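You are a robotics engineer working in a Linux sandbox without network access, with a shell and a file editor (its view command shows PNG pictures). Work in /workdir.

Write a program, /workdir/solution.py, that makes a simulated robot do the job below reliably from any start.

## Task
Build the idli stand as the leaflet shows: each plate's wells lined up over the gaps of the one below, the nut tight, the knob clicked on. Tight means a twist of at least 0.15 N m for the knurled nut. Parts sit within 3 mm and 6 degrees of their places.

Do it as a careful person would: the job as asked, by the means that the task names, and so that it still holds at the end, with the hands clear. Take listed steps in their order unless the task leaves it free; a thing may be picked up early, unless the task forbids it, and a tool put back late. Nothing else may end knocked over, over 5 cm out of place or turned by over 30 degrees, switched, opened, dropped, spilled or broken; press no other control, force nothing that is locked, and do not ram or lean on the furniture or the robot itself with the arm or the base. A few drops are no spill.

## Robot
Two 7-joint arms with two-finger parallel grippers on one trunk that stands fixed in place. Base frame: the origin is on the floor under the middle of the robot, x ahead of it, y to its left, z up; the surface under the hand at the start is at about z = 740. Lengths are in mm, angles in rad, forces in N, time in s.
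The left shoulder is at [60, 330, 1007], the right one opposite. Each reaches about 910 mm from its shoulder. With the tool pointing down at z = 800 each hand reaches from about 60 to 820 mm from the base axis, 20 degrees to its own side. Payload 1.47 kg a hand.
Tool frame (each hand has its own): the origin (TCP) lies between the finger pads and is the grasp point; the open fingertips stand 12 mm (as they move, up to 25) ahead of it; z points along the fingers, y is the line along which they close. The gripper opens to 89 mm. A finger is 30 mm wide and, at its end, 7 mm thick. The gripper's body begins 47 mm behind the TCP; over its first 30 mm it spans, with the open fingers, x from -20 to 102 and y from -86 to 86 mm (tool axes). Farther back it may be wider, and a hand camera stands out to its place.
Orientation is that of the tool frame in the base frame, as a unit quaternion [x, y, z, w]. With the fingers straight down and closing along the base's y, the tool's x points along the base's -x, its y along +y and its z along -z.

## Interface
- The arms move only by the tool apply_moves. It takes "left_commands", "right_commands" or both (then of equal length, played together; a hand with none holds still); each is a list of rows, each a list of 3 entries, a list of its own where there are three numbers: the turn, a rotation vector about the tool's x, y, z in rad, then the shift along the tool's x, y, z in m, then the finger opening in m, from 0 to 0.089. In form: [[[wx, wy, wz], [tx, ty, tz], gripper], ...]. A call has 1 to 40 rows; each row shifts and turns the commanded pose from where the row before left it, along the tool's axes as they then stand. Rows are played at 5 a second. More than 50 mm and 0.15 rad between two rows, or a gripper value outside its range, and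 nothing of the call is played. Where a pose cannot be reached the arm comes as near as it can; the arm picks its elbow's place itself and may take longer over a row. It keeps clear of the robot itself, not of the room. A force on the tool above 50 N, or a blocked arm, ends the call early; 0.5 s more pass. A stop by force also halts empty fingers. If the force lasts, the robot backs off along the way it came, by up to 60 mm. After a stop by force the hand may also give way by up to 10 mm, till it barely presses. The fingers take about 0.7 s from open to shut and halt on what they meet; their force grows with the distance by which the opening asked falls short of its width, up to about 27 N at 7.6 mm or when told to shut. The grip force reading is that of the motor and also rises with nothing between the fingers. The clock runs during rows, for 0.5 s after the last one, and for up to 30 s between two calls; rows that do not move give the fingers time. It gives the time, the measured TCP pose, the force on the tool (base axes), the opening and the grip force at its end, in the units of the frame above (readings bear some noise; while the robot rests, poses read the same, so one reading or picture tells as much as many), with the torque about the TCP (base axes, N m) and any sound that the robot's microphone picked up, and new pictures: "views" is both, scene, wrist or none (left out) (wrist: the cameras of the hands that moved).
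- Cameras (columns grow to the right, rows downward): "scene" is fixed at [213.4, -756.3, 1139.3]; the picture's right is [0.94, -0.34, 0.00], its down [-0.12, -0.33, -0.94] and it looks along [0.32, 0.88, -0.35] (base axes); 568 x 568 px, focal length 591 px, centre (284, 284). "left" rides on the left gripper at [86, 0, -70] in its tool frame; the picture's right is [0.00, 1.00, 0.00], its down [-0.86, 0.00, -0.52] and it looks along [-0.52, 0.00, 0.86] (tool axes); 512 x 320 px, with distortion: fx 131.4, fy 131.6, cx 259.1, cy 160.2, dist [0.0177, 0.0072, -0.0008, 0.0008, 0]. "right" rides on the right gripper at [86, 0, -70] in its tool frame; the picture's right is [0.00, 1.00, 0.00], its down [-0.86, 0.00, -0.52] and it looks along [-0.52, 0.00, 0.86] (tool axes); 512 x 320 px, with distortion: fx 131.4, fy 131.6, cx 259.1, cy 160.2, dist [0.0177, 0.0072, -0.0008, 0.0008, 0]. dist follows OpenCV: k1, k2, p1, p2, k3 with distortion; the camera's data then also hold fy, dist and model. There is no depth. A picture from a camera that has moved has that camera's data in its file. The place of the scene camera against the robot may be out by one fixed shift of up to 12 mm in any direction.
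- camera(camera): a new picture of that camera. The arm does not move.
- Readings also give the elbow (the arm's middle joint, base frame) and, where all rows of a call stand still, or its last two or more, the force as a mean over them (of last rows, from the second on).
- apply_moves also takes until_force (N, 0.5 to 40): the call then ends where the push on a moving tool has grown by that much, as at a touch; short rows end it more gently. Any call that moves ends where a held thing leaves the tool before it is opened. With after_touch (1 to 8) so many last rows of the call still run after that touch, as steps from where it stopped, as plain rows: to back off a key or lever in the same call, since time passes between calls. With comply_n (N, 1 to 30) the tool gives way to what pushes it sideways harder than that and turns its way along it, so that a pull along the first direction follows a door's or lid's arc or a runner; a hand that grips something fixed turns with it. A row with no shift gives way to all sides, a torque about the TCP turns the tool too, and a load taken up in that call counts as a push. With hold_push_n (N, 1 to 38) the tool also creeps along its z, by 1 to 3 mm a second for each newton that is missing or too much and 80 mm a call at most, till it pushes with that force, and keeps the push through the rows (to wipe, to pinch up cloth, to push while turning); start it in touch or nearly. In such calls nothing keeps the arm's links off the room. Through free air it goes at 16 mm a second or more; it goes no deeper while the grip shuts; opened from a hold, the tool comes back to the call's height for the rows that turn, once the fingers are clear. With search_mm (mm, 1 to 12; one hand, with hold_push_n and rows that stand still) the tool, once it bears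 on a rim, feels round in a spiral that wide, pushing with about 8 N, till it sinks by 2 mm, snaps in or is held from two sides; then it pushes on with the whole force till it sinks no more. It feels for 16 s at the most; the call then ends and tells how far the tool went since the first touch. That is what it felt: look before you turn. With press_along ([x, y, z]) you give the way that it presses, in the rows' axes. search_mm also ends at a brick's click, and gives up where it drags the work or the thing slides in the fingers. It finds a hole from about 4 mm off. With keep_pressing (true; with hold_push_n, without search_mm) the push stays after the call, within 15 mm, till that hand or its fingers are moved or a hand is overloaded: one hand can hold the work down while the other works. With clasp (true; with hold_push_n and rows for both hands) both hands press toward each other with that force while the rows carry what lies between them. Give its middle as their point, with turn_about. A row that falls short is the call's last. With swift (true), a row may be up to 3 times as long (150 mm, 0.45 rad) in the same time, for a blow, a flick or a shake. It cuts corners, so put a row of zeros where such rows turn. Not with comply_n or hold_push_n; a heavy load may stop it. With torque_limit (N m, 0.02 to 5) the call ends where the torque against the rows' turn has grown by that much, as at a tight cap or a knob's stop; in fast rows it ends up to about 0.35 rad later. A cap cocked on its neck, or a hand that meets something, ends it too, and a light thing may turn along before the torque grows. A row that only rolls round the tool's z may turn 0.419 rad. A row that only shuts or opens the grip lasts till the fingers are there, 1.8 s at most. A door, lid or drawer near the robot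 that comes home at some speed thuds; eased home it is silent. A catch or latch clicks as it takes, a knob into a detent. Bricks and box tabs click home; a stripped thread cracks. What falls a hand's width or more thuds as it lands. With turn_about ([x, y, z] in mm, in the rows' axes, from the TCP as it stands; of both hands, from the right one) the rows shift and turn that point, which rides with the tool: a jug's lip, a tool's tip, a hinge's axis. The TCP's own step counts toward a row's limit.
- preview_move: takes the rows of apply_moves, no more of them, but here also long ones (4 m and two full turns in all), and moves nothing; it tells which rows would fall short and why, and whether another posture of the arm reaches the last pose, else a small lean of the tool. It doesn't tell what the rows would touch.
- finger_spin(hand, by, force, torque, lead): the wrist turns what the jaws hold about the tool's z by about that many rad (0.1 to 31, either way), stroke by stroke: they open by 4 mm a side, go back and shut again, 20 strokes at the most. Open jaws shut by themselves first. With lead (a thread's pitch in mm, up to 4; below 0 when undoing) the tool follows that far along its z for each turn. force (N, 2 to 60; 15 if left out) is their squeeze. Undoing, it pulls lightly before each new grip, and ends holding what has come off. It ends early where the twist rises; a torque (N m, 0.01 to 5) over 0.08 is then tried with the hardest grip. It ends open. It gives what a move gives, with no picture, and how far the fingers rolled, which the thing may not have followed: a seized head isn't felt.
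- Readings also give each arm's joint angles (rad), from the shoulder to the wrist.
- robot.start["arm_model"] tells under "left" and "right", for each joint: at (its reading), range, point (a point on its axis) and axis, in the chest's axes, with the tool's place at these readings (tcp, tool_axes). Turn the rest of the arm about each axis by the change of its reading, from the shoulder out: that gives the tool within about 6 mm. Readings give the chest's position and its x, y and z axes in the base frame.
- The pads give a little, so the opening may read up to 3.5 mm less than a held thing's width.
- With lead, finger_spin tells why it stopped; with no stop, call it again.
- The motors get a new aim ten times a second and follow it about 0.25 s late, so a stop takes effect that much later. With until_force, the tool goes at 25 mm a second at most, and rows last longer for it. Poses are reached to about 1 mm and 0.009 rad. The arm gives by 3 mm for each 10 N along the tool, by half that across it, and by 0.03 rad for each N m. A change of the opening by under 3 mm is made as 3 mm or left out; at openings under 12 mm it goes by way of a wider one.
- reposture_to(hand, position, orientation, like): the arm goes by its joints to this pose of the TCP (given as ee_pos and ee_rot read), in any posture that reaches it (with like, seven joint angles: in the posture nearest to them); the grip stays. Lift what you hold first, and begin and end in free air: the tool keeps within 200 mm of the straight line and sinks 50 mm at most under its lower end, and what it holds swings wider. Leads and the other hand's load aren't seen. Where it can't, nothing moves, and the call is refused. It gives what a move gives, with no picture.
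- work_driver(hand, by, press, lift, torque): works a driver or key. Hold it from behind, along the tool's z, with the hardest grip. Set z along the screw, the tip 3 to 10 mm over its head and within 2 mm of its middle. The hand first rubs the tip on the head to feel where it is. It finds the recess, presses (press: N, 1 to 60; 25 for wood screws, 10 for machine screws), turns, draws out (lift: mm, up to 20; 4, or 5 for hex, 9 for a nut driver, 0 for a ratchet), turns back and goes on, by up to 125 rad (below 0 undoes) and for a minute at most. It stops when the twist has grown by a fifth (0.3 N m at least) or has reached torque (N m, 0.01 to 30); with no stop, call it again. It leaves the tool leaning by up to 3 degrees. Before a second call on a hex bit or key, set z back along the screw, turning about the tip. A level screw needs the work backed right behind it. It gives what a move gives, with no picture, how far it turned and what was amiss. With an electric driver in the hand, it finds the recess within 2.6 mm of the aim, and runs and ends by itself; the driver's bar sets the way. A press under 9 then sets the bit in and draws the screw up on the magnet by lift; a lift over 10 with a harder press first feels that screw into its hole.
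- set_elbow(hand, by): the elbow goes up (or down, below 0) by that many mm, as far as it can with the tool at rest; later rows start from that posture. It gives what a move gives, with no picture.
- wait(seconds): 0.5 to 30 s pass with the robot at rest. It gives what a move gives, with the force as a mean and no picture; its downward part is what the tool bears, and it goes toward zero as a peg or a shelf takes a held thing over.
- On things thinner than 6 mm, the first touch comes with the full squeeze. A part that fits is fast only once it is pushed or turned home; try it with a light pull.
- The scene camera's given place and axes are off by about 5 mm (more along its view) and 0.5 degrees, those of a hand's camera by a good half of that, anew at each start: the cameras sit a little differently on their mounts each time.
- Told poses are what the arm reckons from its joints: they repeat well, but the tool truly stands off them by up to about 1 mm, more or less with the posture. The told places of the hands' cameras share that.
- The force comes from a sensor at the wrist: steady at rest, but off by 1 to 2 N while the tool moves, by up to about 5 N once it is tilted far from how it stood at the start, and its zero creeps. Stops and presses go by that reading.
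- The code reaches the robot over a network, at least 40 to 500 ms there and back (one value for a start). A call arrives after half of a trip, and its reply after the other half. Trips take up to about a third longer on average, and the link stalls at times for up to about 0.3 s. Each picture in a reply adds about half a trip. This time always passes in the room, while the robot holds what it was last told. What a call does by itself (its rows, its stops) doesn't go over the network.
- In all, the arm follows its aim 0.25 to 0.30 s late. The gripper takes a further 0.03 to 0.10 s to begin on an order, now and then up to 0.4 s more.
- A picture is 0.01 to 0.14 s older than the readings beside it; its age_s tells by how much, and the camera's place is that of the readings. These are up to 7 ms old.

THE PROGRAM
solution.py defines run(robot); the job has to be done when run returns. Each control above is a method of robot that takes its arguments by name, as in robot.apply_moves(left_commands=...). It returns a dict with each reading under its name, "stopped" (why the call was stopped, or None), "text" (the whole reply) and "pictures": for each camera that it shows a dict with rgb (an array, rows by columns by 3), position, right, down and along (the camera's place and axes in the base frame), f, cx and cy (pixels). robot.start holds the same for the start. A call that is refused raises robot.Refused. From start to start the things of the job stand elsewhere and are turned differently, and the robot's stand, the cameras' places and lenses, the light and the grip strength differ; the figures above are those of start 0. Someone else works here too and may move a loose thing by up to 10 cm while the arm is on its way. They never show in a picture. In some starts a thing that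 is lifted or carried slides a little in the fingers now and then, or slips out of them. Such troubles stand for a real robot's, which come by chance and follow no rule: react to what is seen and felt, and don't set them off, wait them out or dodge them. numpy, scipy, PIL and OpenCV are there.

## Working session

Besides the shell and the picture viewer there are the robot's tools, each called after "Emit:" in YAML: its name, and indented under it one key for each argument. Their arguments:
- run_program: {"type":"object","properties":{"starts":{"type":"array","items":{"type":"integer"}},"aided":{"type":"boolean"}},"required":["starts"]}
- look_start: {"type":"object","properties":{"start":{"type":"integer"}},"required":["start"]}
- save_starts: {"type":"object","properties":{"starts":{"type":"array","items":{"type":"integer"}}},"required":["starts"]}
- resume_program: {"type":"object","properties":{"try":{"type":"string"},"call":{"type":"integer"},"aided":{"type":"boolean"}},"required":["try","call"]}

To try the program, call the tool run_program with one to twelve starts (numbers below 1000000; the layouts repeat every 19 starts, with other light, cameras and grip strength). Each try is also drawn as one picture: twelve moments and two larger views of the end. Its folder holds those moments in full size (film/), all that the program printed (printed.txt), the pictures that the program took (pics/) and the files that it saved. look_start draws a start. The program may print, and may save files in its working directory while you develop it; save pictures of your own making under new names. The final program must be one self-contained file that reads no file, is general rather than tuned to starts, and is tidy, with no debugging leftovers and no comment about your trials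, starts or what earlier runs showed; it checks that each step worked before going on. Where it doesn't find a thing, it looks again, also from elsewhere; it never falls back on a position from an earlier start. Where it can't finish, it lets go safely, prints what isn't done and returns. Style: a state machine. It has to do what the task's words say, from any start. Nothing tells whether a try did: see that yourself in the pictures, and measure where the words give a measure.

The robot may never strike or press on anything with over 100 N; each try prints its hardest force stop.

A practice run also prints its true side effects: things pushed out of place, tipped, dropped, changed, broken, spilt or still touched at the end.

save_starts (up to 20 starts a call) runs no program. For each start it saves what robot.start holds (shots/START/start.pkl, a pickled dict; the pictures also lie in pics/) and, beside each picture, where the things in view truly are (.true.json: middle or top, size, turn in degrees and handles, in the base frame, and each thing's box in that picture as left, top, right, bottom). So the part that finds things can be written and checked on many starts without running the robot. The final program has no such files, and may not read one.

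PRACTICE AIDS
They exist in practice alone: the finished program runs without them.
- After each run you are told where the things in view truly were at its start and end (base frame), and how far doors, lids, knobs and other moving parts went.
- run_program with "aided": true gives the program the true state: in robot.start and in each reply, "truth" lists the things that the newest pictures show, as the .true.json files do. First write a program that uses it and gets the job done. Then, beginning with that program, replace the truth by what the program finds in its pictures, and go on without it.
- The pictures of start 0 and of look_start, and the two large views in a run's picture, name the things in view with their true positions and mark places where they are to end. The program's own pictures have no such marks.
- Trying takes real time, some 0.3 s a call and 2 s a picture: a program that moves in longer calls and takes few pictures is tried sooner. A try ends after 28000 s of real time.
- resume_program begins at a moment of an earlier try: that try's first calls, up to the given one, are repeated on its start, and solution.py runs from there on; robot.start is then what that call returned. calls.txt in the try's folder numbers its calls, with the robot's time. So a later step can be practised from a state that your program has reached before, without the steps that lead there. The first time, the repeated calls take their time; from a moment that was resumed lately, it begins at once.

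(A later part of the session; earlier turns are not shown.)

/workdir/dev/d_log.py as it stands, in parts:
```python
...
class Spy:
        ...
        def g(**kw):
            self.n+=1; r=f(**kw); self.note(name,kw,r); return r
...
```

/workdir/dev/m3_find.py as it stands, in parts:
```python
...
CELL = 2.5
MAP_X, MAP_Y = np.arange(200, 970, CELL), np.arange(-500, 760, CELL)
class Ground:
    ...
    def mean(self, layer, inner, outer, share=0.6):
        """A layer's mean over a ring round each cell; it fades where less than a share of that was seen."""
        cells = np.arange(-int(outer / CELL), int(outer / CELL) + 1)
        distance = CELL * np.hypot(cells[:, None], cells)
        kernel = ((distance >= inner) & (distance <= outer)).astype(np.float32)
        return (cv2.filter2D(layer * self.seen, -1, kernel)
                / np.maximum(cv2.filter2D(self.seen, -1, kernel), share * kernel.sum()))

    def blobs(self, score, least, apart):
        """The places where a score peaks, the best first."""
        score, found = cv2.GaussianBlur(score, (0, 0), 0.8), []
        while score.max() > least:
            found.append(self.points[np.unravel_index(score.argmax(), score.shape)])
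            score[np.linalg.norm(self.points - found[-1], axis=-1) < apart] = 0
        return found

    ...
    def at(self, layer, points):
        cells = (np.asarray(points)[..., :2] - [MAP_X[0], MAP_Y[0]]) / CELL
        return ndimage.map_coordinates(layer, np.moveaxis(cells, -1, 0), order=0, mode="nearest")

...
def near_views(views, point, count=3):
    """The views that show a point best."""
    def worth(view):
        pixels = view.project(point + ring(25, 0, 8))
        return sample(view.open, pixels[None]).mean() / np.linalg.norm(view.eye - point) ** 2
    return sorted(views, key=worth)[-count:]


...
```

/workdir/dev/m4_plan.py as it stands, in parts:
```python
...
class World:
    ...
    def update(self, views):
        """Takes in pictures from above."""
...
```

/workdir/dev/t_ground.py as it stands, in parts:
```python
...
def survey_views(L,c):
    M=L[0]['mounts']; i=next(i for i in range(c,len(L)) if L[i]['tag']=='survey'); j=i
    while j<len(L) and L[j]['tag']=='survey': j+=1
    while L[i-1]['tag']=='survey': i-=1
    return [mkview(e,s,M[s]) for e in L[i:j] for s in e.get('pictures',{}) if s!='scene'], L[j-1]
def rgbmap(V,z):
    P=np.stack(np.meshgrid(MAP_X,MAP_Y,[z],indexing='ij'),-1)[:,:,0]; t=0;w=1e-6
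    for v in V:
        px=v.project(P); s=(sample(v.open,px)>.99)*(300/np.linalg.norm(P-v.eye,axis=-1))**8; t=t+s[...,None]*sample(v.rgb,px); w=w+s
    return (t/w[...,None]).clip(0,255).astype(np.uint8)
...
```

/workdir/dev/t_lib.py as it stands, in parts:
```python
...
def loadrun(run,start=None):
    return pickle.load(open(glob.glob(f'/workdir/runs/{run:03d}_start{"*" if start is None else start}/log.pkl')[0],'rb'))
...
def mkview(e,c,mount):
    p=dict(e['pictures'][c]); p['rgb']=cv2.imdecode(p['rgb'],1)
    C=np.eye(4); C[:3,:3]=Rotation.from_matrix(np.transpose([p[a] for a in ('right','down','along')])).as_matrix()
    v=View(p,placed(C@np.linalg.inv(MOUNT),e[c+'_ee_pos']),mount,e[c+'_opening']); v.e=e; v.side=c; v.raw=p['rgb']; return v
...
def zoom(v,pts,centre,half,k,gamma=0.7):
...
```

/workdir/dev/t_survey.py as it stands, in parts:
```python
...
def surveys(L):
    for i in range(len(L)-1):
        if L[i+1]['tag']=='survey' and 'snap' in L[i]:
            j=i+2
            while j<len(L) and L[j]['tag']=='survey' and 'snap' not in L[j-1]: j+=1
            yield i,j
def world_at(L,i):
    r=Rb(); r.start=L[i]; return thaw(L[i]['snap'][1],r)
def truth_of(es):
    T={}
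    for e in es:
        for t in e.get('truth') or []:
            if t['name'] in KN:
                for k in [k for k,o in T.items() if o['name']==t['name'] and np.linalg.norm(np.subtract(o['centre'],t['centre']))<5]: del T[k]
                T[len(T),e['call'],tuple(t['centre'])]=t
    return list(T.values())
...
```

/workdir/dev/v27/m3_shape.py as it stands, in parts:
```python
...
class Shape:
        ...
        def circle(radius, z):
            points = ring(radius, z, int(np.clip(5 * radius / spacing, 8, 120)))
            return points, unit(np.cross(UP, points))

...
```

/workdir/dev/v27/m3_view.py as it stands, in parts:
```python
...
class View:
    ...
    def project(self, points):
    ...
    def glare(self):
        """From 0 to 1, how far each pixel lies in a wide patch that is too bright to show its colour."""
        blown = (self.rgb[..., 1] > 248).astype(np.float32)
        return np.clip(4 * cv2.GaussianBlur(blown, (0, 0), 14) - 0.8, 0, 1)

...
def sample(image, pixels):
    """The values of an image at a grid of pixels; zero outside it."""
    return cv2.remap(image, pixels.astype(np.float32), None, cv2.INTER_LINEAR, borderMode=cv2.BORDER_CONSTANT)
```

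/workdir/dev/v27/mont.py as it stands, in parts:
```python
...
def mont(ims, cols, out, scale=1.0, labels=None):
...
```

```bash
cd /workdir/dev; cat t_lib.py t_nut.py t_ground.py t_zoom.py t_survey.py d_log.py d_run.py ed.py tr.sh
```

```text
import sys,glob,pickle,time,os
from mont import mont
for f in ('m0_head','m1_arm','m3_view','m3_fit','m3_shape','m3_find','m2_hand','m4_plan','m5_job'):
    if os.path.exists(f+'.py'): exec(compile(open(f+'.py').read(),f+'.py','exec'))
np.set_printoptions(precision=2,suppress=True,linewidth=190)
KN={'idli plate':PLATE,'brass spacer':SPACER,'drip hood':HOOD,'knurled nut':NUT,'black lifting knob':KNOB}
def tpose(t):
    k=KN[t['name']]; h=k.length+k.hang
    return shift(*t['centre'])@turn('z',(t['yaw']-30)*DEG)@shift(0,0,k.hang-h/2)
def loadrun(run,start=None):
    return pickle.load(open(glob.glob(f'/workdir/runs/{run:03d}_start{"*" if start is None else start}/log.pkl')[0],'rb'))
def starts(run): return sorted(int(p.split('start')[-1]) for p in glob.glob(f'/workdir/runs/{run:03d}_start*') if os.path.exists(p+'/log.pkl'))
def mkview(e,c,mount):
    p=dict(e['pictures'][c]); p['rgb']=cv2.imdecode(p['rgb'],1)
    C=np.eye(4); C[:3,:3]=Rotation.from_matrix(np.transpose([p[a] for a in ('right','down','along')])).as_matrix()
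    v=View(p,placed(C@np.linalg.inv(MOUNT),e[c+'_ee_pos']),mount,e[c+'_opening']); v.e=e; v.side=c; v.raw=p['rgb']; return v
def calib(L,c):
    vs=[mkview(e,c,MOUNT) for e in L if c in e.get('pictures',{}) and e.get(c+'_opening',0)>88][:4]
    for v in vs: v.pose=MOUNT; v.open[2:-2,2:-2]=1
    o=segments(apply(np.linalg.inv(MOUNT),np.vstack([GRIPPER_EDGES,GRIPPER_EDGES*[1,-1,1]])),1.0)
    d,s=fit(lambda e:o,MOUNT,vs,[1.8,1.8,3.6,.004,.004,.004]); return MOUNT@np.linalg.inv(d)@MOUNT
def allviews(L,mounts=None):
    M=mounts or {c:calib(L,c) for c in SIDES}
    return [mkview(e,c,M[c]) for e in L for c in e.get('pictures',{}) if c!='scene' and c+'_ee_pos' in e]
def alltruth(L):
    out={}
    for e in L:
        for t in e.get('truth') or []: out[(t['name'],tuple(np.round(np.array(t['centre'])/15)))]=t
    return list(out.values())
def zoom(v,pts,centre,half,k,gamma=0.7):
    c=np.round(v.project(np.array([centre],float))[0]).astype(int)
    im=cv2.getRectSubPix(v.raw,(2*half,2*half),(float(c[0])-0.5,float(c[1])-0.5)); im=(255*(im/255.)**gamma).astype(np.uint8)
    im=cv2.resize(im,None,fx=k,fy=k,interpolation=cv2.INTER_CUBIC)
    for p in (v.project(pts) if len(pts) else []):
        q=np.round((p-c+half+0.5)*k-0.5).astype(int)
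        if (q>=0).all() and (q<2*half*k).all(): im[q[1],q[0]]=(255,0,0)
    return im
from t_lib import *
for run in map(int,sys.argv[2:]):
  for st in starts(run):
    L=loadrun(run,st); out=[]; last=None
    for e in L:
        for t in e.get('truth') or []:
            if sys.argv[1] in t['name'] and t['name'] in KN:
                k=(np.array(t['centre']),t['tilt'])
                if (last is None or np.linalg.norm(k[0]-last[0])>4 or abs(k[1]-last[1])>10) and (e['tag'] in('survey','release','screw','seat','thread') or last is None):
                    out.append('c%d %s %s t%d'%(e['call'],e['tag'][:3],list(map(int,t['centre'])),t['tilt'])); last=k
    if len(out)>4 or os.environ.get('ALL'): print(run,st,' | '.join(out[:9]))
# t_ground.py run start call : the survey that ends at/after this call, as maps
from t_lib import *
def survey_views(L,c):
    M=L[0]['mounts']; i=next(i for i in range(c,len(L)) if L[i]['tag']=='survey'); j=i
    while j<len(L) and L[j]['tag']=='survey': j+=1
    while L[i-1]['tag']=='survey': i-=1
    return [mkview(e,s,M[s]) for e in L[i:j] for s in e.get('pictures',{}) if s!='scene'], L[j-1]
def rgbmap(V,z):
    P=np.stack(np.meshgrid(MAP_X,MAP_Y,[z],indexing='ij'),-1)[:,:,0]; t=0;w=1e-6
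    for v in V:
        px=v.project(P); s=(sample(v.open,px)>.99)*(300/np.linalg.norm(P-v.eye,axis=-1))**8; t=t+s[...,None]*sample(v.rgb,px); w=w+s
    return (t/w[...,None]).clip(0,255).astype(np.uint8)
if __name__=='__main__':
    a=list(map(int,sys.argv[1:])); ims=[];lab=[]
    for run,st,c in zip(a[::3],a[1::3],a[2::3]):
        L=loadrun(run,st); V,e=survey_views(L,c); g=Ground(V,757); r=71
        sc=g.mean(g.steel,r-10,r)-g.mean(g.steel,r,r+10)-(1-g.mean(g.steel,0,r-10))
        print(st,[(p[:2].tolist(),round(float(g.at(sc,[p])[0]),2)) for p in g.blobs(sc,0.1,30)])
        T={}
        for v in V:
            for t in v.e.get('truth') or []: T[(t['name'],tuple(np.round(np.array(t['centre'])/8)))]=t
        print([(t['name'].split()[-1],t['centre'],t['tilt']) for t in T.values() if t['name'] in KN])
        ims+=[rgbmap(V,757)[::-1,::-1],np.dstack([g.steel,g.brass,g.dark])[::-1,::-1].__mul__(255).astype(np.uint8)]; lab+=[st,st]
    mont([np.ascontiguousarray(i) for i in ims],2,'/tmp/m.png',labels=lab)
# t_zoom.py name half run start call ... : zoom on the true place of a thing
from t_lib import *
name,half=sys.argv[1],int(sys.argv[2]); a=list(map(int,sys.argv[3:])); ims=[];lab=[]
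for run,st,c in zip(a[::3],a[1::3],a[2::3]):
    L=loadrun(run,st); M=L[0]['mounts']
    e=next(e for e in L if e['call']>=c and e.get('pictures') and any(name in t['name'] for t in e.get('truth') or []))
    t=[t for t in e['truth'] if name in t['name']][0]; s=[k for k in e['pictures'] if k!='scene'][0]; v=mkview(e,s,M[s])
    ims.append(zoom(v,np.zeros((0,3)),t['centre'],half,max(1,240//(2*half)),1.0)); lab.append('%d c%d t%d d%.0f'%(st,e['call'],t['tilt'],np.linalg.norm(v.eye-t['centre'])))
mont(ims,5,'/tmp/m.png',labels=lab)
# t_survey.py run [starts] : redo every survey, compare with the truth
from t_lib import *
import io,zlib
src=open('d_run.py').read(); exec(src[src.index('def thaw'):src.index('def _wrap_all')])
class Rb: pass
def surveys(L):
    for i in range(len(L)-1):
        if L[i+1]['tag']=='survey' and 'snap' in L[i]:
            j=i+2
            while j<len(L) and L[j]['tag']=='survey' and 'snap' not in L[j-1]: j+=1
            yield i,j
def world_at(L,i):
    r=Rb(); r.start=L[i]; return thaw(L[i]['snap'][1],r)
def truth_of(es):
    T={}
    for e in es:
        for t in e.get('truth') or []:
            if t['name'] in KN:
                for k in [k for k,o in T.items() if o['name']==t['name'] and np.linalg.norm(np.subtract(o['centre'],t['centre']))<5]: del T[k]
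                T[len(T),e['call'],tuple(t['centre'])]=t
    return list(T.values())
if __name__=='__main__':
  run=int(sys.argv[1])
  for st in list(map(int,sys.argv[2:])) or starts(run):
    L=loadrun(run,st); M=L[0]['mounts']; once=set()
    for i,j in surveys(L):
        es=L[i+(i>0):j]; V=[mkview(e,s,M[s]) for e in es for s in e.get('pictures',{}) if s!='scene']
        w=world_at(L,i).world
        if len(V)<5 or (len(w.stack),w.ground is None) in once and not os.environ.get("ALL"): continue
        once.add((len(w.stack),w.ground is None)); w.update(V); T=truth_of(es); out=[]
        if w.stand is None: print(st,i,'NO STAND'); continue
        T=[t for t in T if np.linalg.norm(np.array(t['centre'][:2])-w.stand[:2,3])>6]; used=set()
        for t in T:
            c=[p for p in w.parts if np.linalg.norm((p.middle-t['centre'])[:2])<14 and p.kind is KN[t['name']]]
            if not c: out.append('MISS %s %s tilt %d'%(t['name'].split()[-1],t['centre'],t['tilt']))
            else:
                used.add(id(c[0]))
                if c[0].doubt>0.25 or abs(tilt_of(c[0].pose)/DEG-min(t['tilt'],180-t['tilt']))>6 and c[0].kind.hang: out.append('%s d%.1f tilt %.0f/%d'%(c[0].kind.name,c[0].doubt,tilt_of(c[0].pose)/DEG,t['tilt']))
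        out+=['FALSE %s %s d%.1f'%(p.kind.name,p.middle.round(),p.doubt) for p in w.parts if id(p) not in used]
        if out: print(st,i,len(w.stack),'; '.join(out),flush=True)

import pickle, time
class Spy:
    """dev only: logs replies"""
    def __init__(self, robot):
        self._r=robot; self.start=robot.start; self.Refused=robot.Refused; self.log=[]; self.tag='start'; self.n=0; self.truth=robot.start.get('truth'); self.extra={}; self.out=open('trace.txt','w')
        self.note('start',{},robot.start)
    def say(self,s): self.out.write(s+'\n'); self.out.flush()
    def note(self,name,kw,r):
        e={k:v for k,v in r.items() if k not in('pictures','truth')}
        e.update(call=self.n,name=name,tag=self.tag,kw={k:(v if 'commands' not in k else len(v)) for k,v in kw.items()},extra=dict(self.extra))
        if getattr(self,'__dict__').get('job') and self.job.hold is not None: e['hold']=self.job.hold.copy()
        if r.get('pictures'):
            e['truth']=r.get('truth')
            e['pictures']={c:{**p,'rgb':cv2.imencode('.png',p['rgb'],[cv2.IMWRITE_PNG_COMPRESSION,1])[1]} for c,p in r['pictures'].items()}
        if r.get('truth'): self.truth=r['truth']
        self.log.append(e)
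    def __getattr__(self,name):
        f=getattr(self._r,name)
        def g(**kw):
            self.n+=1; r=f(**kw); self.note(name,kw,r); return r
        return g
    def save(self): pickle.dump(self.log,open('log.pkl','wb'))

import io, zlib, base64
RESUME=None
INJECT={}
UPTO=99
def freeze(job):
    names={id(v):k for k,v in globals().items() if isinstance(v,(Kind,type)) and k[0].isupper() and k not in('Enum','Rotation') or k=='MOUNT'}
    class P(pickle.Pickler):
        def persistent_id(s,o):
            if o is job.robot: return '@robot'
            if isinstance(o,State): return '@S'+o.name
            if isinstance(o,dict) and 'clock' in o: return '@reply'
            if isinstance(o,Ground): return ('@G',np.packbits(o.floor>TABLE_Z).tobytes())
            return names.get(id(o))
    b=io.BytesIO(); P(b).dump(job.__dict__); return zlib.compress(b.getvalue())
def thaw(data,robot):
    class U(pickle.Unpickler):
        def persistent_load(s,p):
            if p=='@robot': return robot
            if p=='@reply': return dict(robot.start)
            if p[0]=='@G':
                g=Ground.__new__(Ground); g.floor=TABLE_Z+9.0*np.unpackbits(np.frombuffer(p[1],np.uint8))[:len(MAP_X)*len(MAP_Y)].reshape(len(MAP_X),-1); return g
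            return State[p[2:]] if p[:2]=='@S' else globals()[p]
    job=Job.__new__(Job); job.__dict__=U(io.BytesIO(zlib.decompress(data))).load(); job.world.__dict__.setdefault('home',job.world.stand); job.__dict__.setdefault('setbacks',0); job.planner=Planner(job.world,job.arms); return job
def _wrap_all():
    import functools
    g=globals()
    for st in State:
        name=st.name.lower(); f=getattr(Job,name)
        def w(self,f=f,name=name):
            r=self.robot; r.tag=name; r.job=self; r.extra=dict(step=len(self.world.stack),kind=self.pick.part.kind.name if self.pick else None)
            if self.setbacks>INJECT.get('most',99) and name=='choose': return State.FINISH
            if len(self.world.stack)>=UPTO and name=='choose': return State.FINISH
            r.log[-1].setdefault('snap',(name,freeze(self)))
            t0=time.process_time(); out=f(self); a=self.arm; x=''
            if name=='choose' and out is State.APPROACH: p=self.pick; x='%s %s %s cost %.2f %s'%(p.part.kind.name,p.arm.side,p.part.middle,p.cost,'' if p.goal.on_rod else 'STAGE')
            if name=='survey': x=str(self.world.stand[:2,3])+' '+' '.join('%s(%.0f,%.0f)'%(p.kind.name[0],*p.middle[:2]) for p in self.world.parts)
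            if name in('grasp','pinch'): x='open %.1f'%a.opening
            if name in('thread','seat','click'): x='%s %s'%(self.held[:3,3],a.reply.get('heard') or '')
            if name in('screw','tighten'): x='%s %s'%(a.pose[:3,3],a.reply['stopped'])
            r.say('[%d t%.0f c%d cpu%.0f] %s %s'%(len(self.world.stack),a.reply['clock'],r.n,time.process_time()-t0,name,x)); return out
        setattr(Job,name,w)
    def rec(name,f,fmt):
        def w(*a):
            out=f(*a); SPY.say('     %s %s'%(name,fmt(a,out))); SPY.log[-1].setdefault('fits',[]).append((name,a[0].pose.copy() if name=='part' else a[1].copy(),out)); return out
        return w
    g['measure_part']=rec('part',measure_part,lambda a,o:'%s tilt %.0f %s'%(o[0][:3,3],tilt_of(o[0])/DEG,(o[1]*100).round()))
    g['measure_held']=rec('held',measure_held,lambda a,o:'%s %.1f deg %s'%((np.linalg.inv(a[1])@o[0])[:3,3],apart(a[1],o[0])[1]/DEG,(o[1]*100).round()))
    World.measure_stand=rec('stand',World.measure_stand,lambda a,o:'%s yaw %.1f %.0f'%(o[0][:2,3],yaw_of(o[0])/DEG,o[1]*100))
    among=Planner.choose_among
    def a2(self,parts,busy):
        return among(self,[p for p in parts if p.overturned and INJECT.get('flip')] or parts,busy)
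    Planner.choose_among=a2
    feel=Arm.feel
    def f2(self,goal,force,stride):
        f0=self.read('wrist_force'); out=feel(self,goal,force,stride); j=SPY.job
        if SPY.tag in('thread','seat','click','pinch','slide') or out: SPY.say('     feel %s %s dF %s'%(out,(j.held if j.hold is not None else self.pose)[:3,3],self.read('wrist_force')-f0))
        return out
    Arm.feel=f2
    move=Arm.move; done=set(); dice=np.random.default_rng(int(SPY.start['pictures']['left']['rgb'].sum()) if 'left' in (SPY.start.get('pictures') or {}) else INJECT.get('seed',0))
    first=dice.integers(*INJECT.get('first',(0,1)))
    if 'count' in INJECT: g['UPTO']=first+INJECT['count']
    def m2(self,*keys,**kw):
        j=SPY.job; n=len(j.world.stack)
        if INJECT and SPY.tag=='carry' and self.load and len(keys)>1 and n>=first and n not in done and self.load.name[0] in INJECT.get('kinds','pshnk') and dice.random()<INJECT.get('low',0):
            done.add(n); poses=self.steps(keys,22); k=int(dice.integers(2,len(poses)+1)); SPY.say('!! INJECT low %s %d of %d'%(self.load.name,k,len(poses)))
            lo=max(0,k-36); self.play(poses[:lo]); poses=(poses+poses[-1:]*3)[lo:k+3]; k+=1-lo
            steps=np.linalg.inv([self.aim]+poses[:-1])@poses; w=self.load.width
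            rows=[[Rotation.from_matrix(x[:3,:3]).as_rotvec().tolist(),(x[:3,3]/1000).tolist(),(w+12)/1000*(i>=k)] for i,x in enumerate(steps)]
            self.reply=self.robot.apply_moves(**{self.side+'_commands':rows}); self.aim=self.pose
            self.play([self.aim]*3)
        if (INJECT and SPY.tag=='carry' and self.load and len(keys)==1 and apart(self.aim,keys[0])[0]>50 and n>=first and n not in done
                and self.load.name[0] in INJECT.get('kinds','pshnk')):
            done.add(n); d=apart(self.aim,keys[0])[0]; s=INJECT.get('at',dice.uniform(10,d+22))
            poses=self.steps([keys[0]],25); end=moved(keys[0],-(s-d)*UP) if s>d else None
            k=len(poses) if end is not None else int(round(s/d*len(poses)))
            poses=poses+[end]*5 if end is not None else (poses+poses[-1:]*3)[:k+3]
            k+=3 if end is not None else 1
            steps=np.linalg.inv([self.aim]+poses[:-1])@poses; w=self.load.width
            rows=[[Rotation.from_matrix(x[:3,:3]).as_rotvec().tolist(),(x[:3,3]/1000).tolist(),(w+12)/1000*(i>=k)] for i,x in enumerate(steps)]
            SPY.say('!! INJECT %s %.0f of %.0f'%(self.load.name,s,d))
            self.reply=self.robot.apply_moves(**{self.side+'_commands':rows}); self.aim=self.pose
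            self.play([self.aim]*3)
        return move(self,*keys,**kw)
    Arm.move=m2
def run(robot):
    global SPY
    np.set_printoptions(precision=1,suppress=True,linewidth=190)
    SPY=robot=Spy(robot); _wrap_all()
    if RESUME: job=thaw(base64.b64decode(RESUME[1]),robot); job.state=State[RESUME[0].upper()]; robot.n=RESUME[2]
    else: job=Job(robot)
    globals()['print']=lambda s:(SPY.say('!! '+s),s[0].isupper() and __import__('builtins').print(s[:40]))
    try: job.run()
    except Exception:
        import traceback; print(traceback.format_exc()[-90:]); SPY.say(traceback.format_exc())
    SPY.log[0]['mounts']={a.side:a.mount for a in job.arms}; robot.save()
def sub(f,a,b,n=1):
    s=open(f).read(); assert s.count(a)>=1,(f,a[:60]); assert n!=1 or s.count(a)==1,('many',f,a[:60]); open(f,'w').write(s.replace(a,b))
def between(f,a,b,new):
    s=open(f).read(); i=s.index(a); j=s.index(b,i+1) if b else len(s); open(f,'w').write(s[:i]+new+s[j:])
#!/bin/bash
# tr.sh run : troubles of each start
for d in /workdir/runs/$(printf %03d $1)_start*; do echo "== ${d##*_}"; awk '/^\[/{last=$1" "$3} /^!!/{s=substr($0,4,95); if(s==p){n++}else{if(n)print "    x" n+1; n=0; print "  " last " " s}; p=s} /STAGE/{print "  " $0} /Traceback|Error/{print} END{if(n)print "    x" n+1}' $d/trace.txt; done
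```

```bash
cd /workdir/dev; export OMP_NUM_THREADS=1; ls ../runs | tail -14; df -h /workdir | tail -1; python3 t_nut.py nut 031 2>&1 | tail -60
```

```text
029_start151
030_start151
031_start153
031_start154
031_start155
031_start156
031_start157
031_start161
031_start162
031_start163
031_start166
031_start167
031_start168
031_start170
/dev/vda        252G  7.5G   74G  10% /
31 156 c0 sta [805, -170, 746] t0 | c491 sur [739, -155, 746] t0 | c556 sur [695, -125, 755] t0 | c631 rel [572, 113, 910] t0 | c696 sur [572, 115, 902] t0
31 168 c0 sta [702, -222, 746] t0 | c519 sur [578, -18, 755] t0 | c577 sur [566, -17, 755] t0 | c675 rel [523, 111, 910] t0 | c726 sur [523, 112, 902] t0
31 170 c0 sta [595, -130, 755] t0 | c416 sur [567, -130, 755] t0 | c631 sur [392, -170, 755] t0 | c698 rel [489, 4, 910] t0 | c762 sur [490, 6, 902] t0
```

```bash
cd /workdir/dev; export OMP_NUM_THREADS=1; ALL=1 python3 t_nut.py nut 031 2>&1 | tail -60; ./tr.sh 31 | cut -c1-150 | head -150
```

```text
31 153 c0 sta [577, -83, 755] t0
31 154 c0 sta [695, 70, 755] t0 | c435 sur [644, 90, 755] t0 | c575 sur [609, 167, 880] t17
31 155 c0 sta [744, -85, 755] t0 | c450 sur [796, 321, 753] t90 | c704 sur [539, -125, 762] t90
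31 156 c0 sta [805, -170, 746] t0 | c491 sur [739, -155, 746] t0 | c556 sur [695, -125, 755] t0 | c631 rel [572, 113, 910] t0 | c696 sur [572, 115, 902] t0
31 157 c0 sta [560, -27, 755] t0 | c468 sur [493, 48, 746] t0 | c546 rel [412, 123, 910] t0 | c607 sur [413, 123, 902] t0
31 161 c0 sta [743, -261, 746] t0 | c444 sur [513, 0, 753] t90
31 162 c0 sta [849, -344, 746] t0 | c423 sur [647, -67, 754] t101
31 163 c0 sta [741, -43, 755] t0 | c393 sur [720, 0, 753] t38 | c481 rel [615, 107, 910] t0 | c540 sur [616, 107, 902] t0
31 166 c0 sta [730, 21, 755] t0 | c350 sur [796, 132, 753] t90
31 167 c0 sta [547, 59, 755] t0 | c445 sur [497, 108, 751] t156
31 168 c0 sta [702, -222, 746] t0 | c519 sur [578, -18, 755] t0 | c577 sur [566, -17, 755] t0 | c675 rel [523, 111, 910] t0 | c726 sur [523, 112, 902] t0
31 170 c0 sta [595, -130, 755] t0 | c416 sur [567, -130, 755] t0 | c631 sur [392, -170, 755] t0 | c698 rel [489, 4, 910] t0 | c762 sur [490, 6, 902] t0
== start153
  [5 c167 carry: the spacer has left the fingers
  [5 c223 grasp: the spacer has left the fingers
  [7 t769 c344 cpu1] choose spacer right [ 552.4 -342.2  755.5] cost 0.43 STAGE
  [7 t796 c356 cpu1] choose spacer right [ 553.9 -341.8  754.1] cost 1.22 STAGE
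  [7 t815 c364 cpu1] choose spacer right [ 552.8 -342.3  753.4] cost 1.99 STAGE
  [7 t833 c372 cpu1] choose spacer right [ 553.5 -342.2  753.7] cost 2.67 STAGE
  [9 t1003 c447 cpu4] choose spacer left [573.6  81.6 746.5] cost 0.74 STAGE
  [9 t1024 c455 cpu4] choose spacer left [573.3  76.8 748.5] cost 1.13 STAGE
  [9 t1080 c478 cpu12] choose spacer right [396.8 238.8 758. ] cost 1.09 STAGE
    x2
  [11 c627 INJECT nut 113 of 142
  [11 c627 carry: the nut has left the fingers
  [11 c632 regrip: the right arm fell short
  [11 c639 set_down: the right arm was stopped: stopped in row 19 (right hand): the force on the tool pass
  [11 c640 set_down: the right arm was stopped: stopped in row 6 (right hand): the force on the tool passe
    x4
  [11 c644 set_down: the right arm was stopped: stopped in row 7 (right hand): the force on the tool passe
  [11 c645 set_down: the right arm was stopped: stopped in row 6 (right hand): the force on the tool passe
    x4
  [11 c648 finish: the right arm was stopped: stopped in row 6 (right hand): the force on the tool passed 
  [11 c648 Not done: nut (step 12), knob (step 13)
== start154
  [9 c311 carry: the spacer has left the fingers
  [11 c426 carry: the nut has left the fingers
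  [11 c484 grasp: the nut has left the fingers
  [11 c558 INJECT nut 82 of 142
  [11 c558 carry: the nut has left the fingers
  [11 c563 regrip: the nut is not on the rod
  [11 c625 choose: no nut is in sight and in reach
    x8
  [11 c976 Not done: nut (step 12), knob (step 13)
== start155
  [9 t691 c289 cpu1] choose spacer right [ 874.  -220.2  746.5] cost 1.34 STAGE
  [9 t708 c297 cpu1] choose spacer right [ 882.4 -220.7  743.7] cost 2.41 STAGE
  [10 c339 approach: the hood is not where it was seen
  [11 c434 INJECT nut 124 of 142
  [11 c434 carry: the nut has left the fingers
  [11 c439 regrip: the nut is not on the rod
  [11 c506 choose: no nut is in sight and in reach
  [11 t1364 c625 cpu2] choose nut left [617.5  85.  881.7] cost 4.07 STAGE
  [11 t1410 c642 cpu9] choose nut left [797.2 320.5 753. ] cost 0.58 STAGE
    x6
  [11 c958 approach: the nut is not where it was seen
  [11 t2277 c1025 cpu7] choose nut right [ 538.1 -119.   750. ] cost 1.17 STAGE
  [11 t2303 c1033 cpu9] choose nut right [ 539.3 -125.7  758.3] cost 1.46 STAGE
  [11 c1041 choose: no nut is in sight and in reach
    x2
  [11 c1111 Not done: nut (step 12), knob (step 13)
== start156
  [8 c263 carry: the plate has left the fingers
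  [9 c362 carry: the spacer has left the fingers
  [11 c482 INJECT low nut 3 of 21
  [11 c482 carry: the nut has left the fingers
    x2
  [12 c686 INJECT knob 53 of 145
  [12 c686 carry: the knob has left the fingers
  [12 t1892 c737 cpu3] choose knob left [686.7 160.3 755.5] cost 0.77 STAGE
  [12 t1917 c745 cpu3] choose knob left [689.5 156.7 752.1] cost 1.07 STAGE
  [13 c794 The idli stand is built.
== start157
  [8 c265 approach: the left arm finds no free way
  [11 c458 INJECT nut 12 of 142
  [11 c458 carry: the nut has left the fingers
  [11 c507 choose: no nut is in sight and in reach
  [12 c591 INJECT knob 165 of 145
  [12 c591 carry: the knob has left the fingers
  [12 c596 regrip: the knob is not on the rod
  [12 c649 choose: no knob is in sight and in reach
    x10
  [12 c1100 Not done: knob (step 13)
== start161
  [6 c192 approach: the plate is not where it was seen
  [11 c428 INJECT nut 80 of 142
  [11 c428 carry: the nut has left the fingers
  [11 c433 regrip: the nut is not on the rod
  [11 t1043 c495 cpu3] choose nut right [511.4   0.6 751.7] cost 0.06 STAGE
  [11 c552 seat: the nut does not go down to its seat
  [11 c579 set_down: the nut cannot be brought to its place as it is held
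    x8
  [11 c586 Not done: nut (step 12), knob (step 13)
== start162
  [11 t923 c371 cpu1] choose nut right [ 849.1 -345.4  746. ] cost 0.14 STAGE
  [11 c403 INJECT nut 71 of 142
  [11 c403 carry: the nut has left the fingers
  [11 c408 regrip: the nut is not on the rod
  [11 c468 choose: no nut is in sight and in reach
    x9
  [11 c880 Not done: nut (step 12), knob (step 13)
== start163
  [9 t754 c288 cpu1] choose spacer right [ 879.5 -193.4  746.5] cost 0.56 STAGE
  [11 c378 INJECT low nut 3 of 12
  [11 c378 carry: the nut has left the fingers
  [11 t1090 c437 cpu2] choose nut left [605.  137.5 881.7] cost 3.89 STAGE
  [11 t1112 c446 cpu8] choose nut right [722.3   2.4 746. ] cost 0.05 STAGE
  [12 c524 INJECT knob 106 of 145
  [12 c524 carry: the knob has left the fingers
  [12 c529 regrip: the knob is not on the rod
  [13 c614 The idli stand is built.
== start166
  [11 c338 INJECT nut 19 of 142
  [11 c338 carry: the nut has left the fingers
  [11 c393 choose: no nut is in sight and in reach
    x11
  [11 c915 Not done: nut (step 12), knob (step 13)
== start167
  [6 c204 approach: the plate is not where it was seen
  [11 c435 INJECT nut 39 of 142
  [11 c435 carry: the nut has left the fingers
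  [11 c489 choose: no nut is in sight and in reach
    x2
  [11 c638 approach: the nut lies awkwardly
  [11 c693 choose: no nut is in sight and in reach
    x2
  [11 c832 approach: the nut is not where it was seen
  [11 c889 choose: no nut is in sight and in reach
    x2
  [11 c1038 approach: the nut lies awkwardly
  [11 c1093 choose: no nut is in sight and in reach
    x2
  [11 c1146 Not done: nut (step 12), knob (step 13)
== start168
  [2 c104 grasp: the plate has left the fingers
  [11 c510 INJECT low nut 22 of 23
  [11 c510 carry: the nut has left the fingers
  [11 c564 grasp: the nut has left the fingers
  [12 c710 INJECT knob 77 of 145
  [12 c710 carry: the knob has left the fingers
  [12 c715 regrip: the knob is not on the rod
  [12 c766 approach: the knob is not where it was seen
  [12 t1750 c818 cpu1] choose knob right [651.  -69.1 742.6] cost 1.02 STAGE
  [12 c857 click: the knob does not click on
    x3
  [13 c1148 The idli stand is built.
== start170
  [9 c269 approach: the spacer is not where it was seen
  [11 c407 INJECT low nut 2 of 12
  [11 c407 carry: the nut has left the fingers
  [11 c521 thread: the nut does not find the rod
  [12 c747 INJECT knob 124 of 145
  [12 c747 carry: the knob has left the fingers
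  [12 c752 regrip: the knob is not on the rod
  [12 t1983 c814 cpu7] choose knob left [631.4 283.  756.5] cost 0.24 STAGE
  [13 c864 The idli stand is built.
```

```bash
cd /workdir/dev; export OMP_NUM_THREADS=1; cat > t_map.py <<'E'
# t_map.py run start call ... : fused colour map of a survey, with the nut's true place
from t_ground import *
a=list(map(int,sys.argv[1:])); ims=[];lab=[]
for run,st,c in zip(a[::3],a[1::3],a[2::3]):
    L=loadrun(run,st); V,e=survey_views(L,c); im=rgbmap(V,755)
    im=(255*(im/255.)**0.8).astype(np.uint8)
    im=cv2.resize(im,None,fx=1.5,fy=1.5,interpolation=cv2.INTER_CUBIC)
    for v in V:
        for t in v.e.get('truth') or []:
            if 'nut' in t['name']: cv2.circle(im,(int((t['centre'][1]-MAP_Y[0])/CELL*1.5),int((t['centre'][0]-MAP_X[0])/CELL*1.5)),20,(255,0,0),1)
    ims.append(np.ascontiguousarray(im[::-1,::-1])); lab.append(st)
mont(ims,2,'/tmp/m.png',labels=lab)
E
python3 t_map.py 31 155 450 31 162 423 31 166 350 31 167 445 31 154 575 31 163 393
```

```text
(no output)
```

View /tmp/m.png

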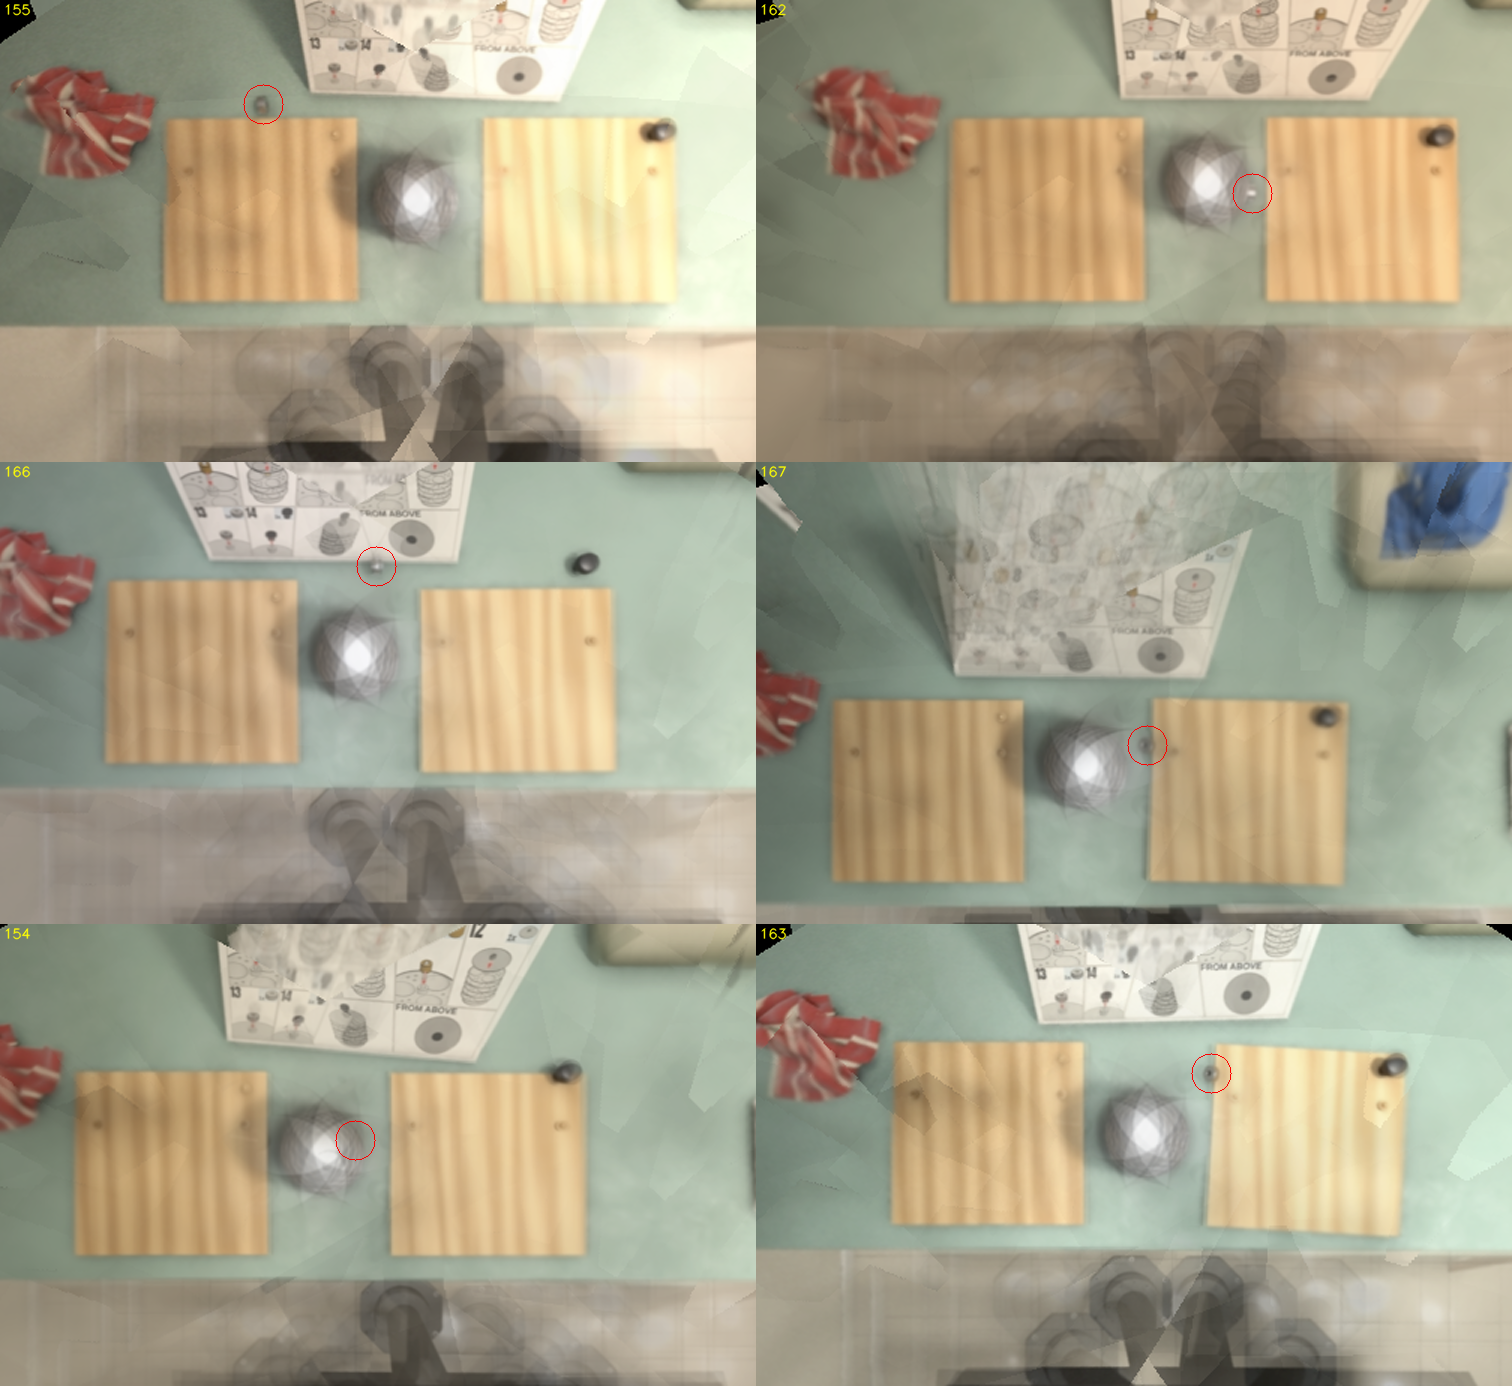

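```bash
cd /workdir/dev; for r in 020 021 022 023 024 025 026 027 028 031; do for d in ../runs/${r}_start*; do awk -v d=${d##*/} '/INJECT/{inj=1;next} /has left the fingers/{ if(!inj) print $2,$4; inj=0}' $d/trace.txt 2>/dev/null; done; done | sort | uniq -c; cat t_drop.py | head -30; export OMP_NUM_THREADS=1; ALL=1 python3 t_nut.py nut 20 21 22 23 24 25 26 27 28 2>&1 | grep -E "sur.*sur.*sur|t[1-9]" | cut -c1-220
```

```text
      2 carry: hood
      3 carry: nut
      5 carry: plate
      5 carry: spacer
      3 grasp: nut
      2 grasp: plate
     12 grasp: spacer
      1 seat: plate
      1 seat: spacer
      1 thread: plate
# t_drop.py run : where dropped things came to lie
from t_survey import *
import re
def drops(run,st):
    L=loadrun(run,st); tr=open(f'/workdir/runs/{run:03d}_start{st}/trace.txt').read().split('\n'); out=[]; last=0
    for n,l in enumerate(tr):
        m=re.match(r'\[(\d+) t\d+ c(\d+)',l)
        if m: step,last=int(m[1]),int(m[2])
        if 'left the fingers' in l: out.append((step,last,tr[n-1][10:] if 'INJECT' in tr[n-1] else 'real '+l[3:30]))
    return L,out
if __name__=='__main__':
  run=int(sys.argv[1])
  for st in list(map(int,sys.argv[2:])) or starts(run):
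    L,D=drops(run,st); S=list(surveys(L))
    for n,(step,c,what) in enumerate(D):
        nxt=[(i,j) for i,j in S if i>c and (n+1==len(D) or i<=D[n+1][1])]
        if not nxt: print(st,step,c,what,'-> no survey'); continue
        i,j=nxt[0]; w=world_at(L,i).world; k=STEPS[step]
        if len(w.stack)>step: print(st,step,c,what,'-> regripped'); continue
        T=[t for t in truth_of(L[i+1:j]) if KN[t['name']] is k and np.linalg.norm(np.array(t['centre'][:2])-w.stand[:2,3])>4 and all(np.linalg.norm(p.middle-t['centre'])>12 for p in w.parts)]
        later=max(e['extra'].get('step',0) for e in L[j:]+L[-1:])>step
        print(st,step,'c%d'%i,what,'->',[('r%.0f'%np.linalg.norm(np.array(t['centre'][:2])-w.stand[:2,3]),'z%.0f'%t['centre'][2],'tilt%d'%t['tilt']) for t in T],'seat',w.seat_z,'OK' if later else '')
20 92 c0 sta [702, -223, 746] t0 | c666 sur [699, -226, 753] t90 | c711 sur [645, -52, 746] t180
```

```bash
cd /workdir/dev; export OMP_NUM_THREADS=1; cat > t_top.py <<'E'
# t_top.py run start call ... : the stack's top in the nearest survey views
from t_ground import *
a=list(map(int,sys.argv[1:])); ims=[];lab=[]
for run,st,c in zip(a[::3],a[1::3],a[2::3]):
    L=loadrun(run,st); V,e=survey_views(L,c)
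    s=[t for v in V for t in v.e.get('truth') or [] if 'hood' in t['name']][0]['centre']
    for v in near_views(V,np.array(s,float),5):
        ims.append(zoom(v,np.zeros((0,3)),s,60,2,1.0)); lab.append('%d d%.0f'%(st,np.linalg.norm(v.eye-s)))
mont(ims,5,'/tmp/m.png',labels=lab)
E
python3 t_top.py 31 154 575 31 154 650 31 155 600 31 163 393
```

```text
(no output)
```

View /tmp/m.png

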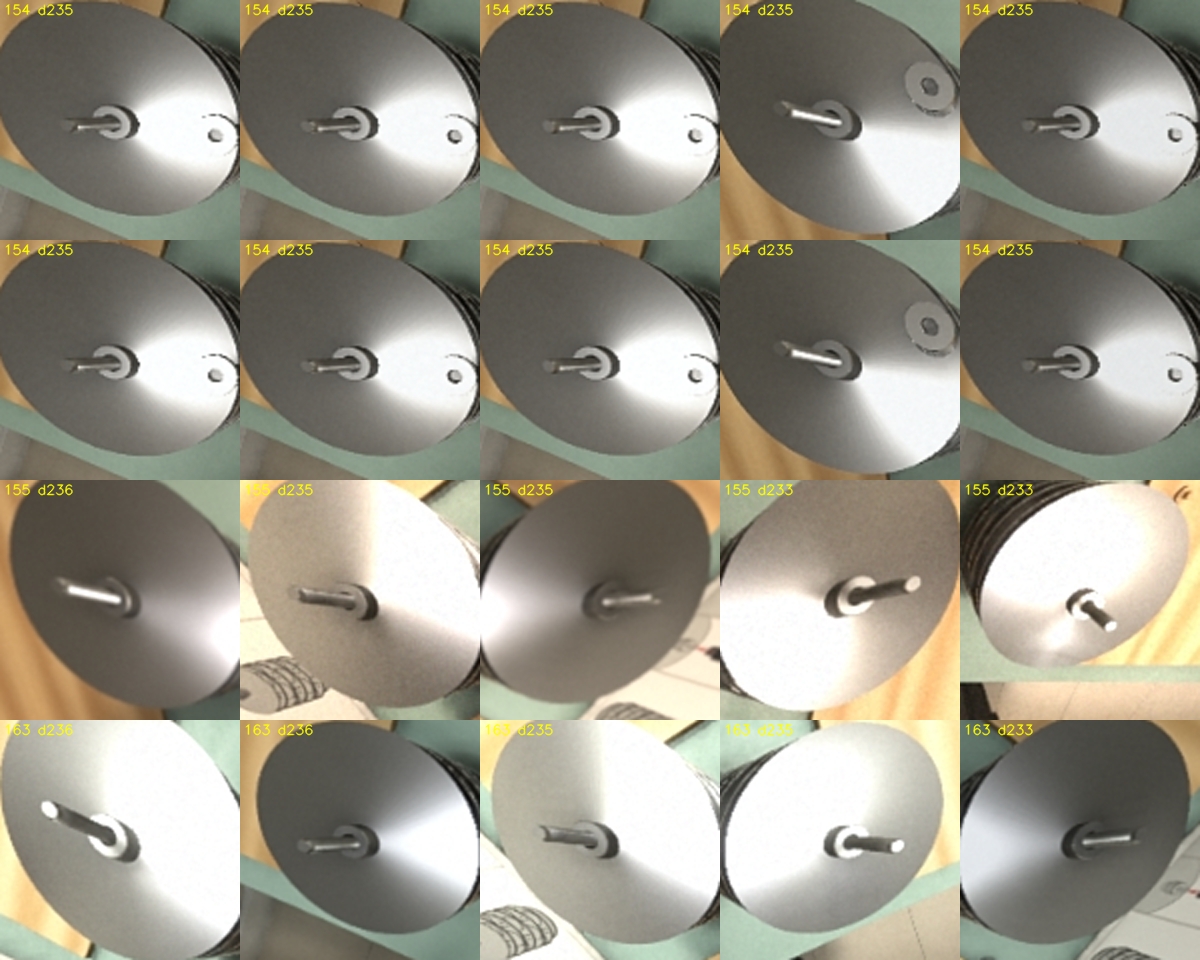

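```bash
cd /workdir/dev; export OMP_NUM_THREADS=1; cat > t_odd.py <<'E'
from t_survey import *
def hidden_views(L,i,j):
    M=L[0]['mounts']; es=L[i+(i>0):j]; V=[mkview(e,s,M[s]) for e in es for s in e.get('pictures',{}) if s!='scene']
    w=world_at(L,i).world; w.update(V); return w,V,truth_of(es)
def odd(V,g,k=17,p=4):
    tot=0;W=1e-6
    for v in V:
        px=v.project(g.points); seen=sample(v.open,px)>.99; im=sample(v.rgb,px)
        bg=cv2.medianBlur(im.astype(np.uint8),k).astype(np.float32)
        d=np.log((im+12)/(bg+12))
        m=np.abs(d.mean(2))*0.5+np.abs(d[...,0]-d[...,1])*2+np.abs(d[...,2]-d[...,1])*2
        woody=np.log((im[...,0]+12)/(im[...,2]+12))-np.log((bg[...,0]+12)/(bg[...,2]+12))
        w=seen*0.002**sample(v.glare(),px)*(300/np.linalg.norm(g.points-v.eye,axis=-1))**p
        tot=tot+w*np.clip(m/0.25,0,1); W=W+w
    return (tot/W).astype(np.float32)
if __name__=='__main__':
  ims=[];lab=[]
  for run,st in [(31,155),(31,162),(31,166),(31,167),(31,161),(31,163),(31,157),(20,92)]:
    L=loadrun(run,st); n=0
    for i,j in surveys(L):
        if len(world_at(L,i).world.stack)!=11: continue
        w,V,T=hidden_views(L,i,j); g=w.ground; o=odd(V,g)
        t=[t for t in T if 'nut' in t['name']]
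        if not t: continue
        t=t[0]; sc=g.mean(o,0,13)-1.0*g.mean(o,22,32,0.3)
        B=g.blobs(sc,0.05,30)[:8]
        print(st,i,t['tilt'],' '.join('%s(%d,%d)%.2f'%('*' if np.linalg.norm(b[:2]-t['centre'][:2])<15 else '',*b[:2],g.at(sc,[b])[0]) for b in B),flush=True)
        if n==0:
            im=cv2.cvtColor((o*255).astype(np.uint8),cv2.COLOR_GRAY2RGB); cv2.circle(im,(int((t['centre'][1]-MAP_Y[0])/CELL),int((t['centre'][0]-MAP_X[0])/CELL)),14,(255,0,0),1)
            ims.append(np.ascontiguousarray(im[::-1,::-1])); lab.append(st)
        n+=1
        if n==3: break
  mont(ims,3,'/tmp/m.png',labels=lab)
E
time python3 t_odd.py
```

```text
155 443 90 (757,-355)0.51 (857,252)0.46 *(790,325)0.44 (582,160)0.44 (722,160)0.44 (475,472)0.43 (760,-270)0.42 (472,175)0.42
155 506 90 (757,-352)0.50 (580,157)0.44 (920,255)0.43 (722,160)0.43 (690,670)0.42 (472,-52)0.42 (835,255)0.44 (467,-317)0.42
155 569 90 (470,-355)0.49 (582,160)0.45 (760,-352)0.44 (470,-55)0.44 (722,160)0.43 (795,527)0.43 (580,-367)0.41 (687,672)0.41
162 412 101 (820,675)0.54 (475,-402)0.50 (917,170)0.49 (757,-397)0.48 (887,170)0.47 (475,422)0.46 (475,120)0.45 (830,160)0.45
162 468 101 (825,160)0.56 (940,167)0.50 (897,170)0.47 (760,-395)0.46 (472,-402)0.43 (472,-100)0.43 (475,120)0.42 (472,420)0.41
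162 518 101 (915,167)0.52 (760,-397)0.49 (472,-100)0.45 (607,105)0.43 (687,612)0.42 (472,-402)0.42 (475,120)0.41 (472,422)0.41
166 343 90 *(790,135)0.61 (477,565)0.54 (587,255)0.48 (752,-247)0.48 (802,-225)0.47 (472,272)0.46 (762,525)0.46 (762,432)0.44
166 393 90 *(790,135)0.60 (590,255)0.49 (475,567)0.48 (800,-200)0.44 (750,-250)0.44 (745,47)0.44 (472,272)0.44 (870,427)0.45
166 447 90 (892,40)0.66 *(790,135)0.60 (875,425)0.58 (475,567)0.50 (802,-217)0.50 (590,255)0.48 (747,-250)0.45 (472,272)0.45
167 440 156 (280,615)0.58 *(495,107)0.53 (785,0)0.51 (410,305)0.49 (755,-472)0.49 (277,322)0.49 (812,-220)0.48 (557,312)0.47
167 489 156 (635,10)0.60 (280,617)0.55 *(495,107)0.54 (680,437)0.54 (412,307)0.48 (280,97)0.46 (790,75)0.46 (557,312)0.46
167 542 156 (280,617)0.56 *(495,105)0.52 (645,27)0.54 (855,-465)0.50 (277,322)0.49 (410,305)0.48 (557,315)0.46 (280,97)0.46
161 437 90 (327,470)0.52 (890,-430)0.52 (805,-467)0.51 (717,305)0.49 (540,670)0.49 (642,510)0.49 (607,-317)0.48 (387,160)0.47
163 381 38 *(717,0)0.52 (740,-312)0.48 (477,517)0.48 (857,297)0.48 (762,382)0.45 (762,477)0.45 (565,207)0.44 (752,-165)0.44
157 459 0 *(492,47)0.55 (277,520)0.52 (907,-442)0.50 (385,205)0.48 (560,-300)0.47 (685,300)0.48 (772,-137)0.47 (562,382)0.45
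92 660 90 *(697,-225)0.68 (872,-380)0.50 (322,-2)0.47 (880,-325)0.47 (940,-325)0.46 (325,222)0.46 (327,517)0.46 (735,335)0.45
92 703 180 (890,-400)0.72 (790,-30)0.54 (322,222)0.48 (542,717)0.48 (742,-62)0.51 (745,340)0.46 (320,-5)0.47 (327,520)0.46
92 728 180 (327,517)0.53 (542,715)0.51 (805,-387)0.49 (327,225)0.49 (607,-305)0.48 (837,-97)0.47 (610,-10)0.48 (325,-5)0.46
real	0m52.165s
user	0m52.908s
sys	0m1.342s
```

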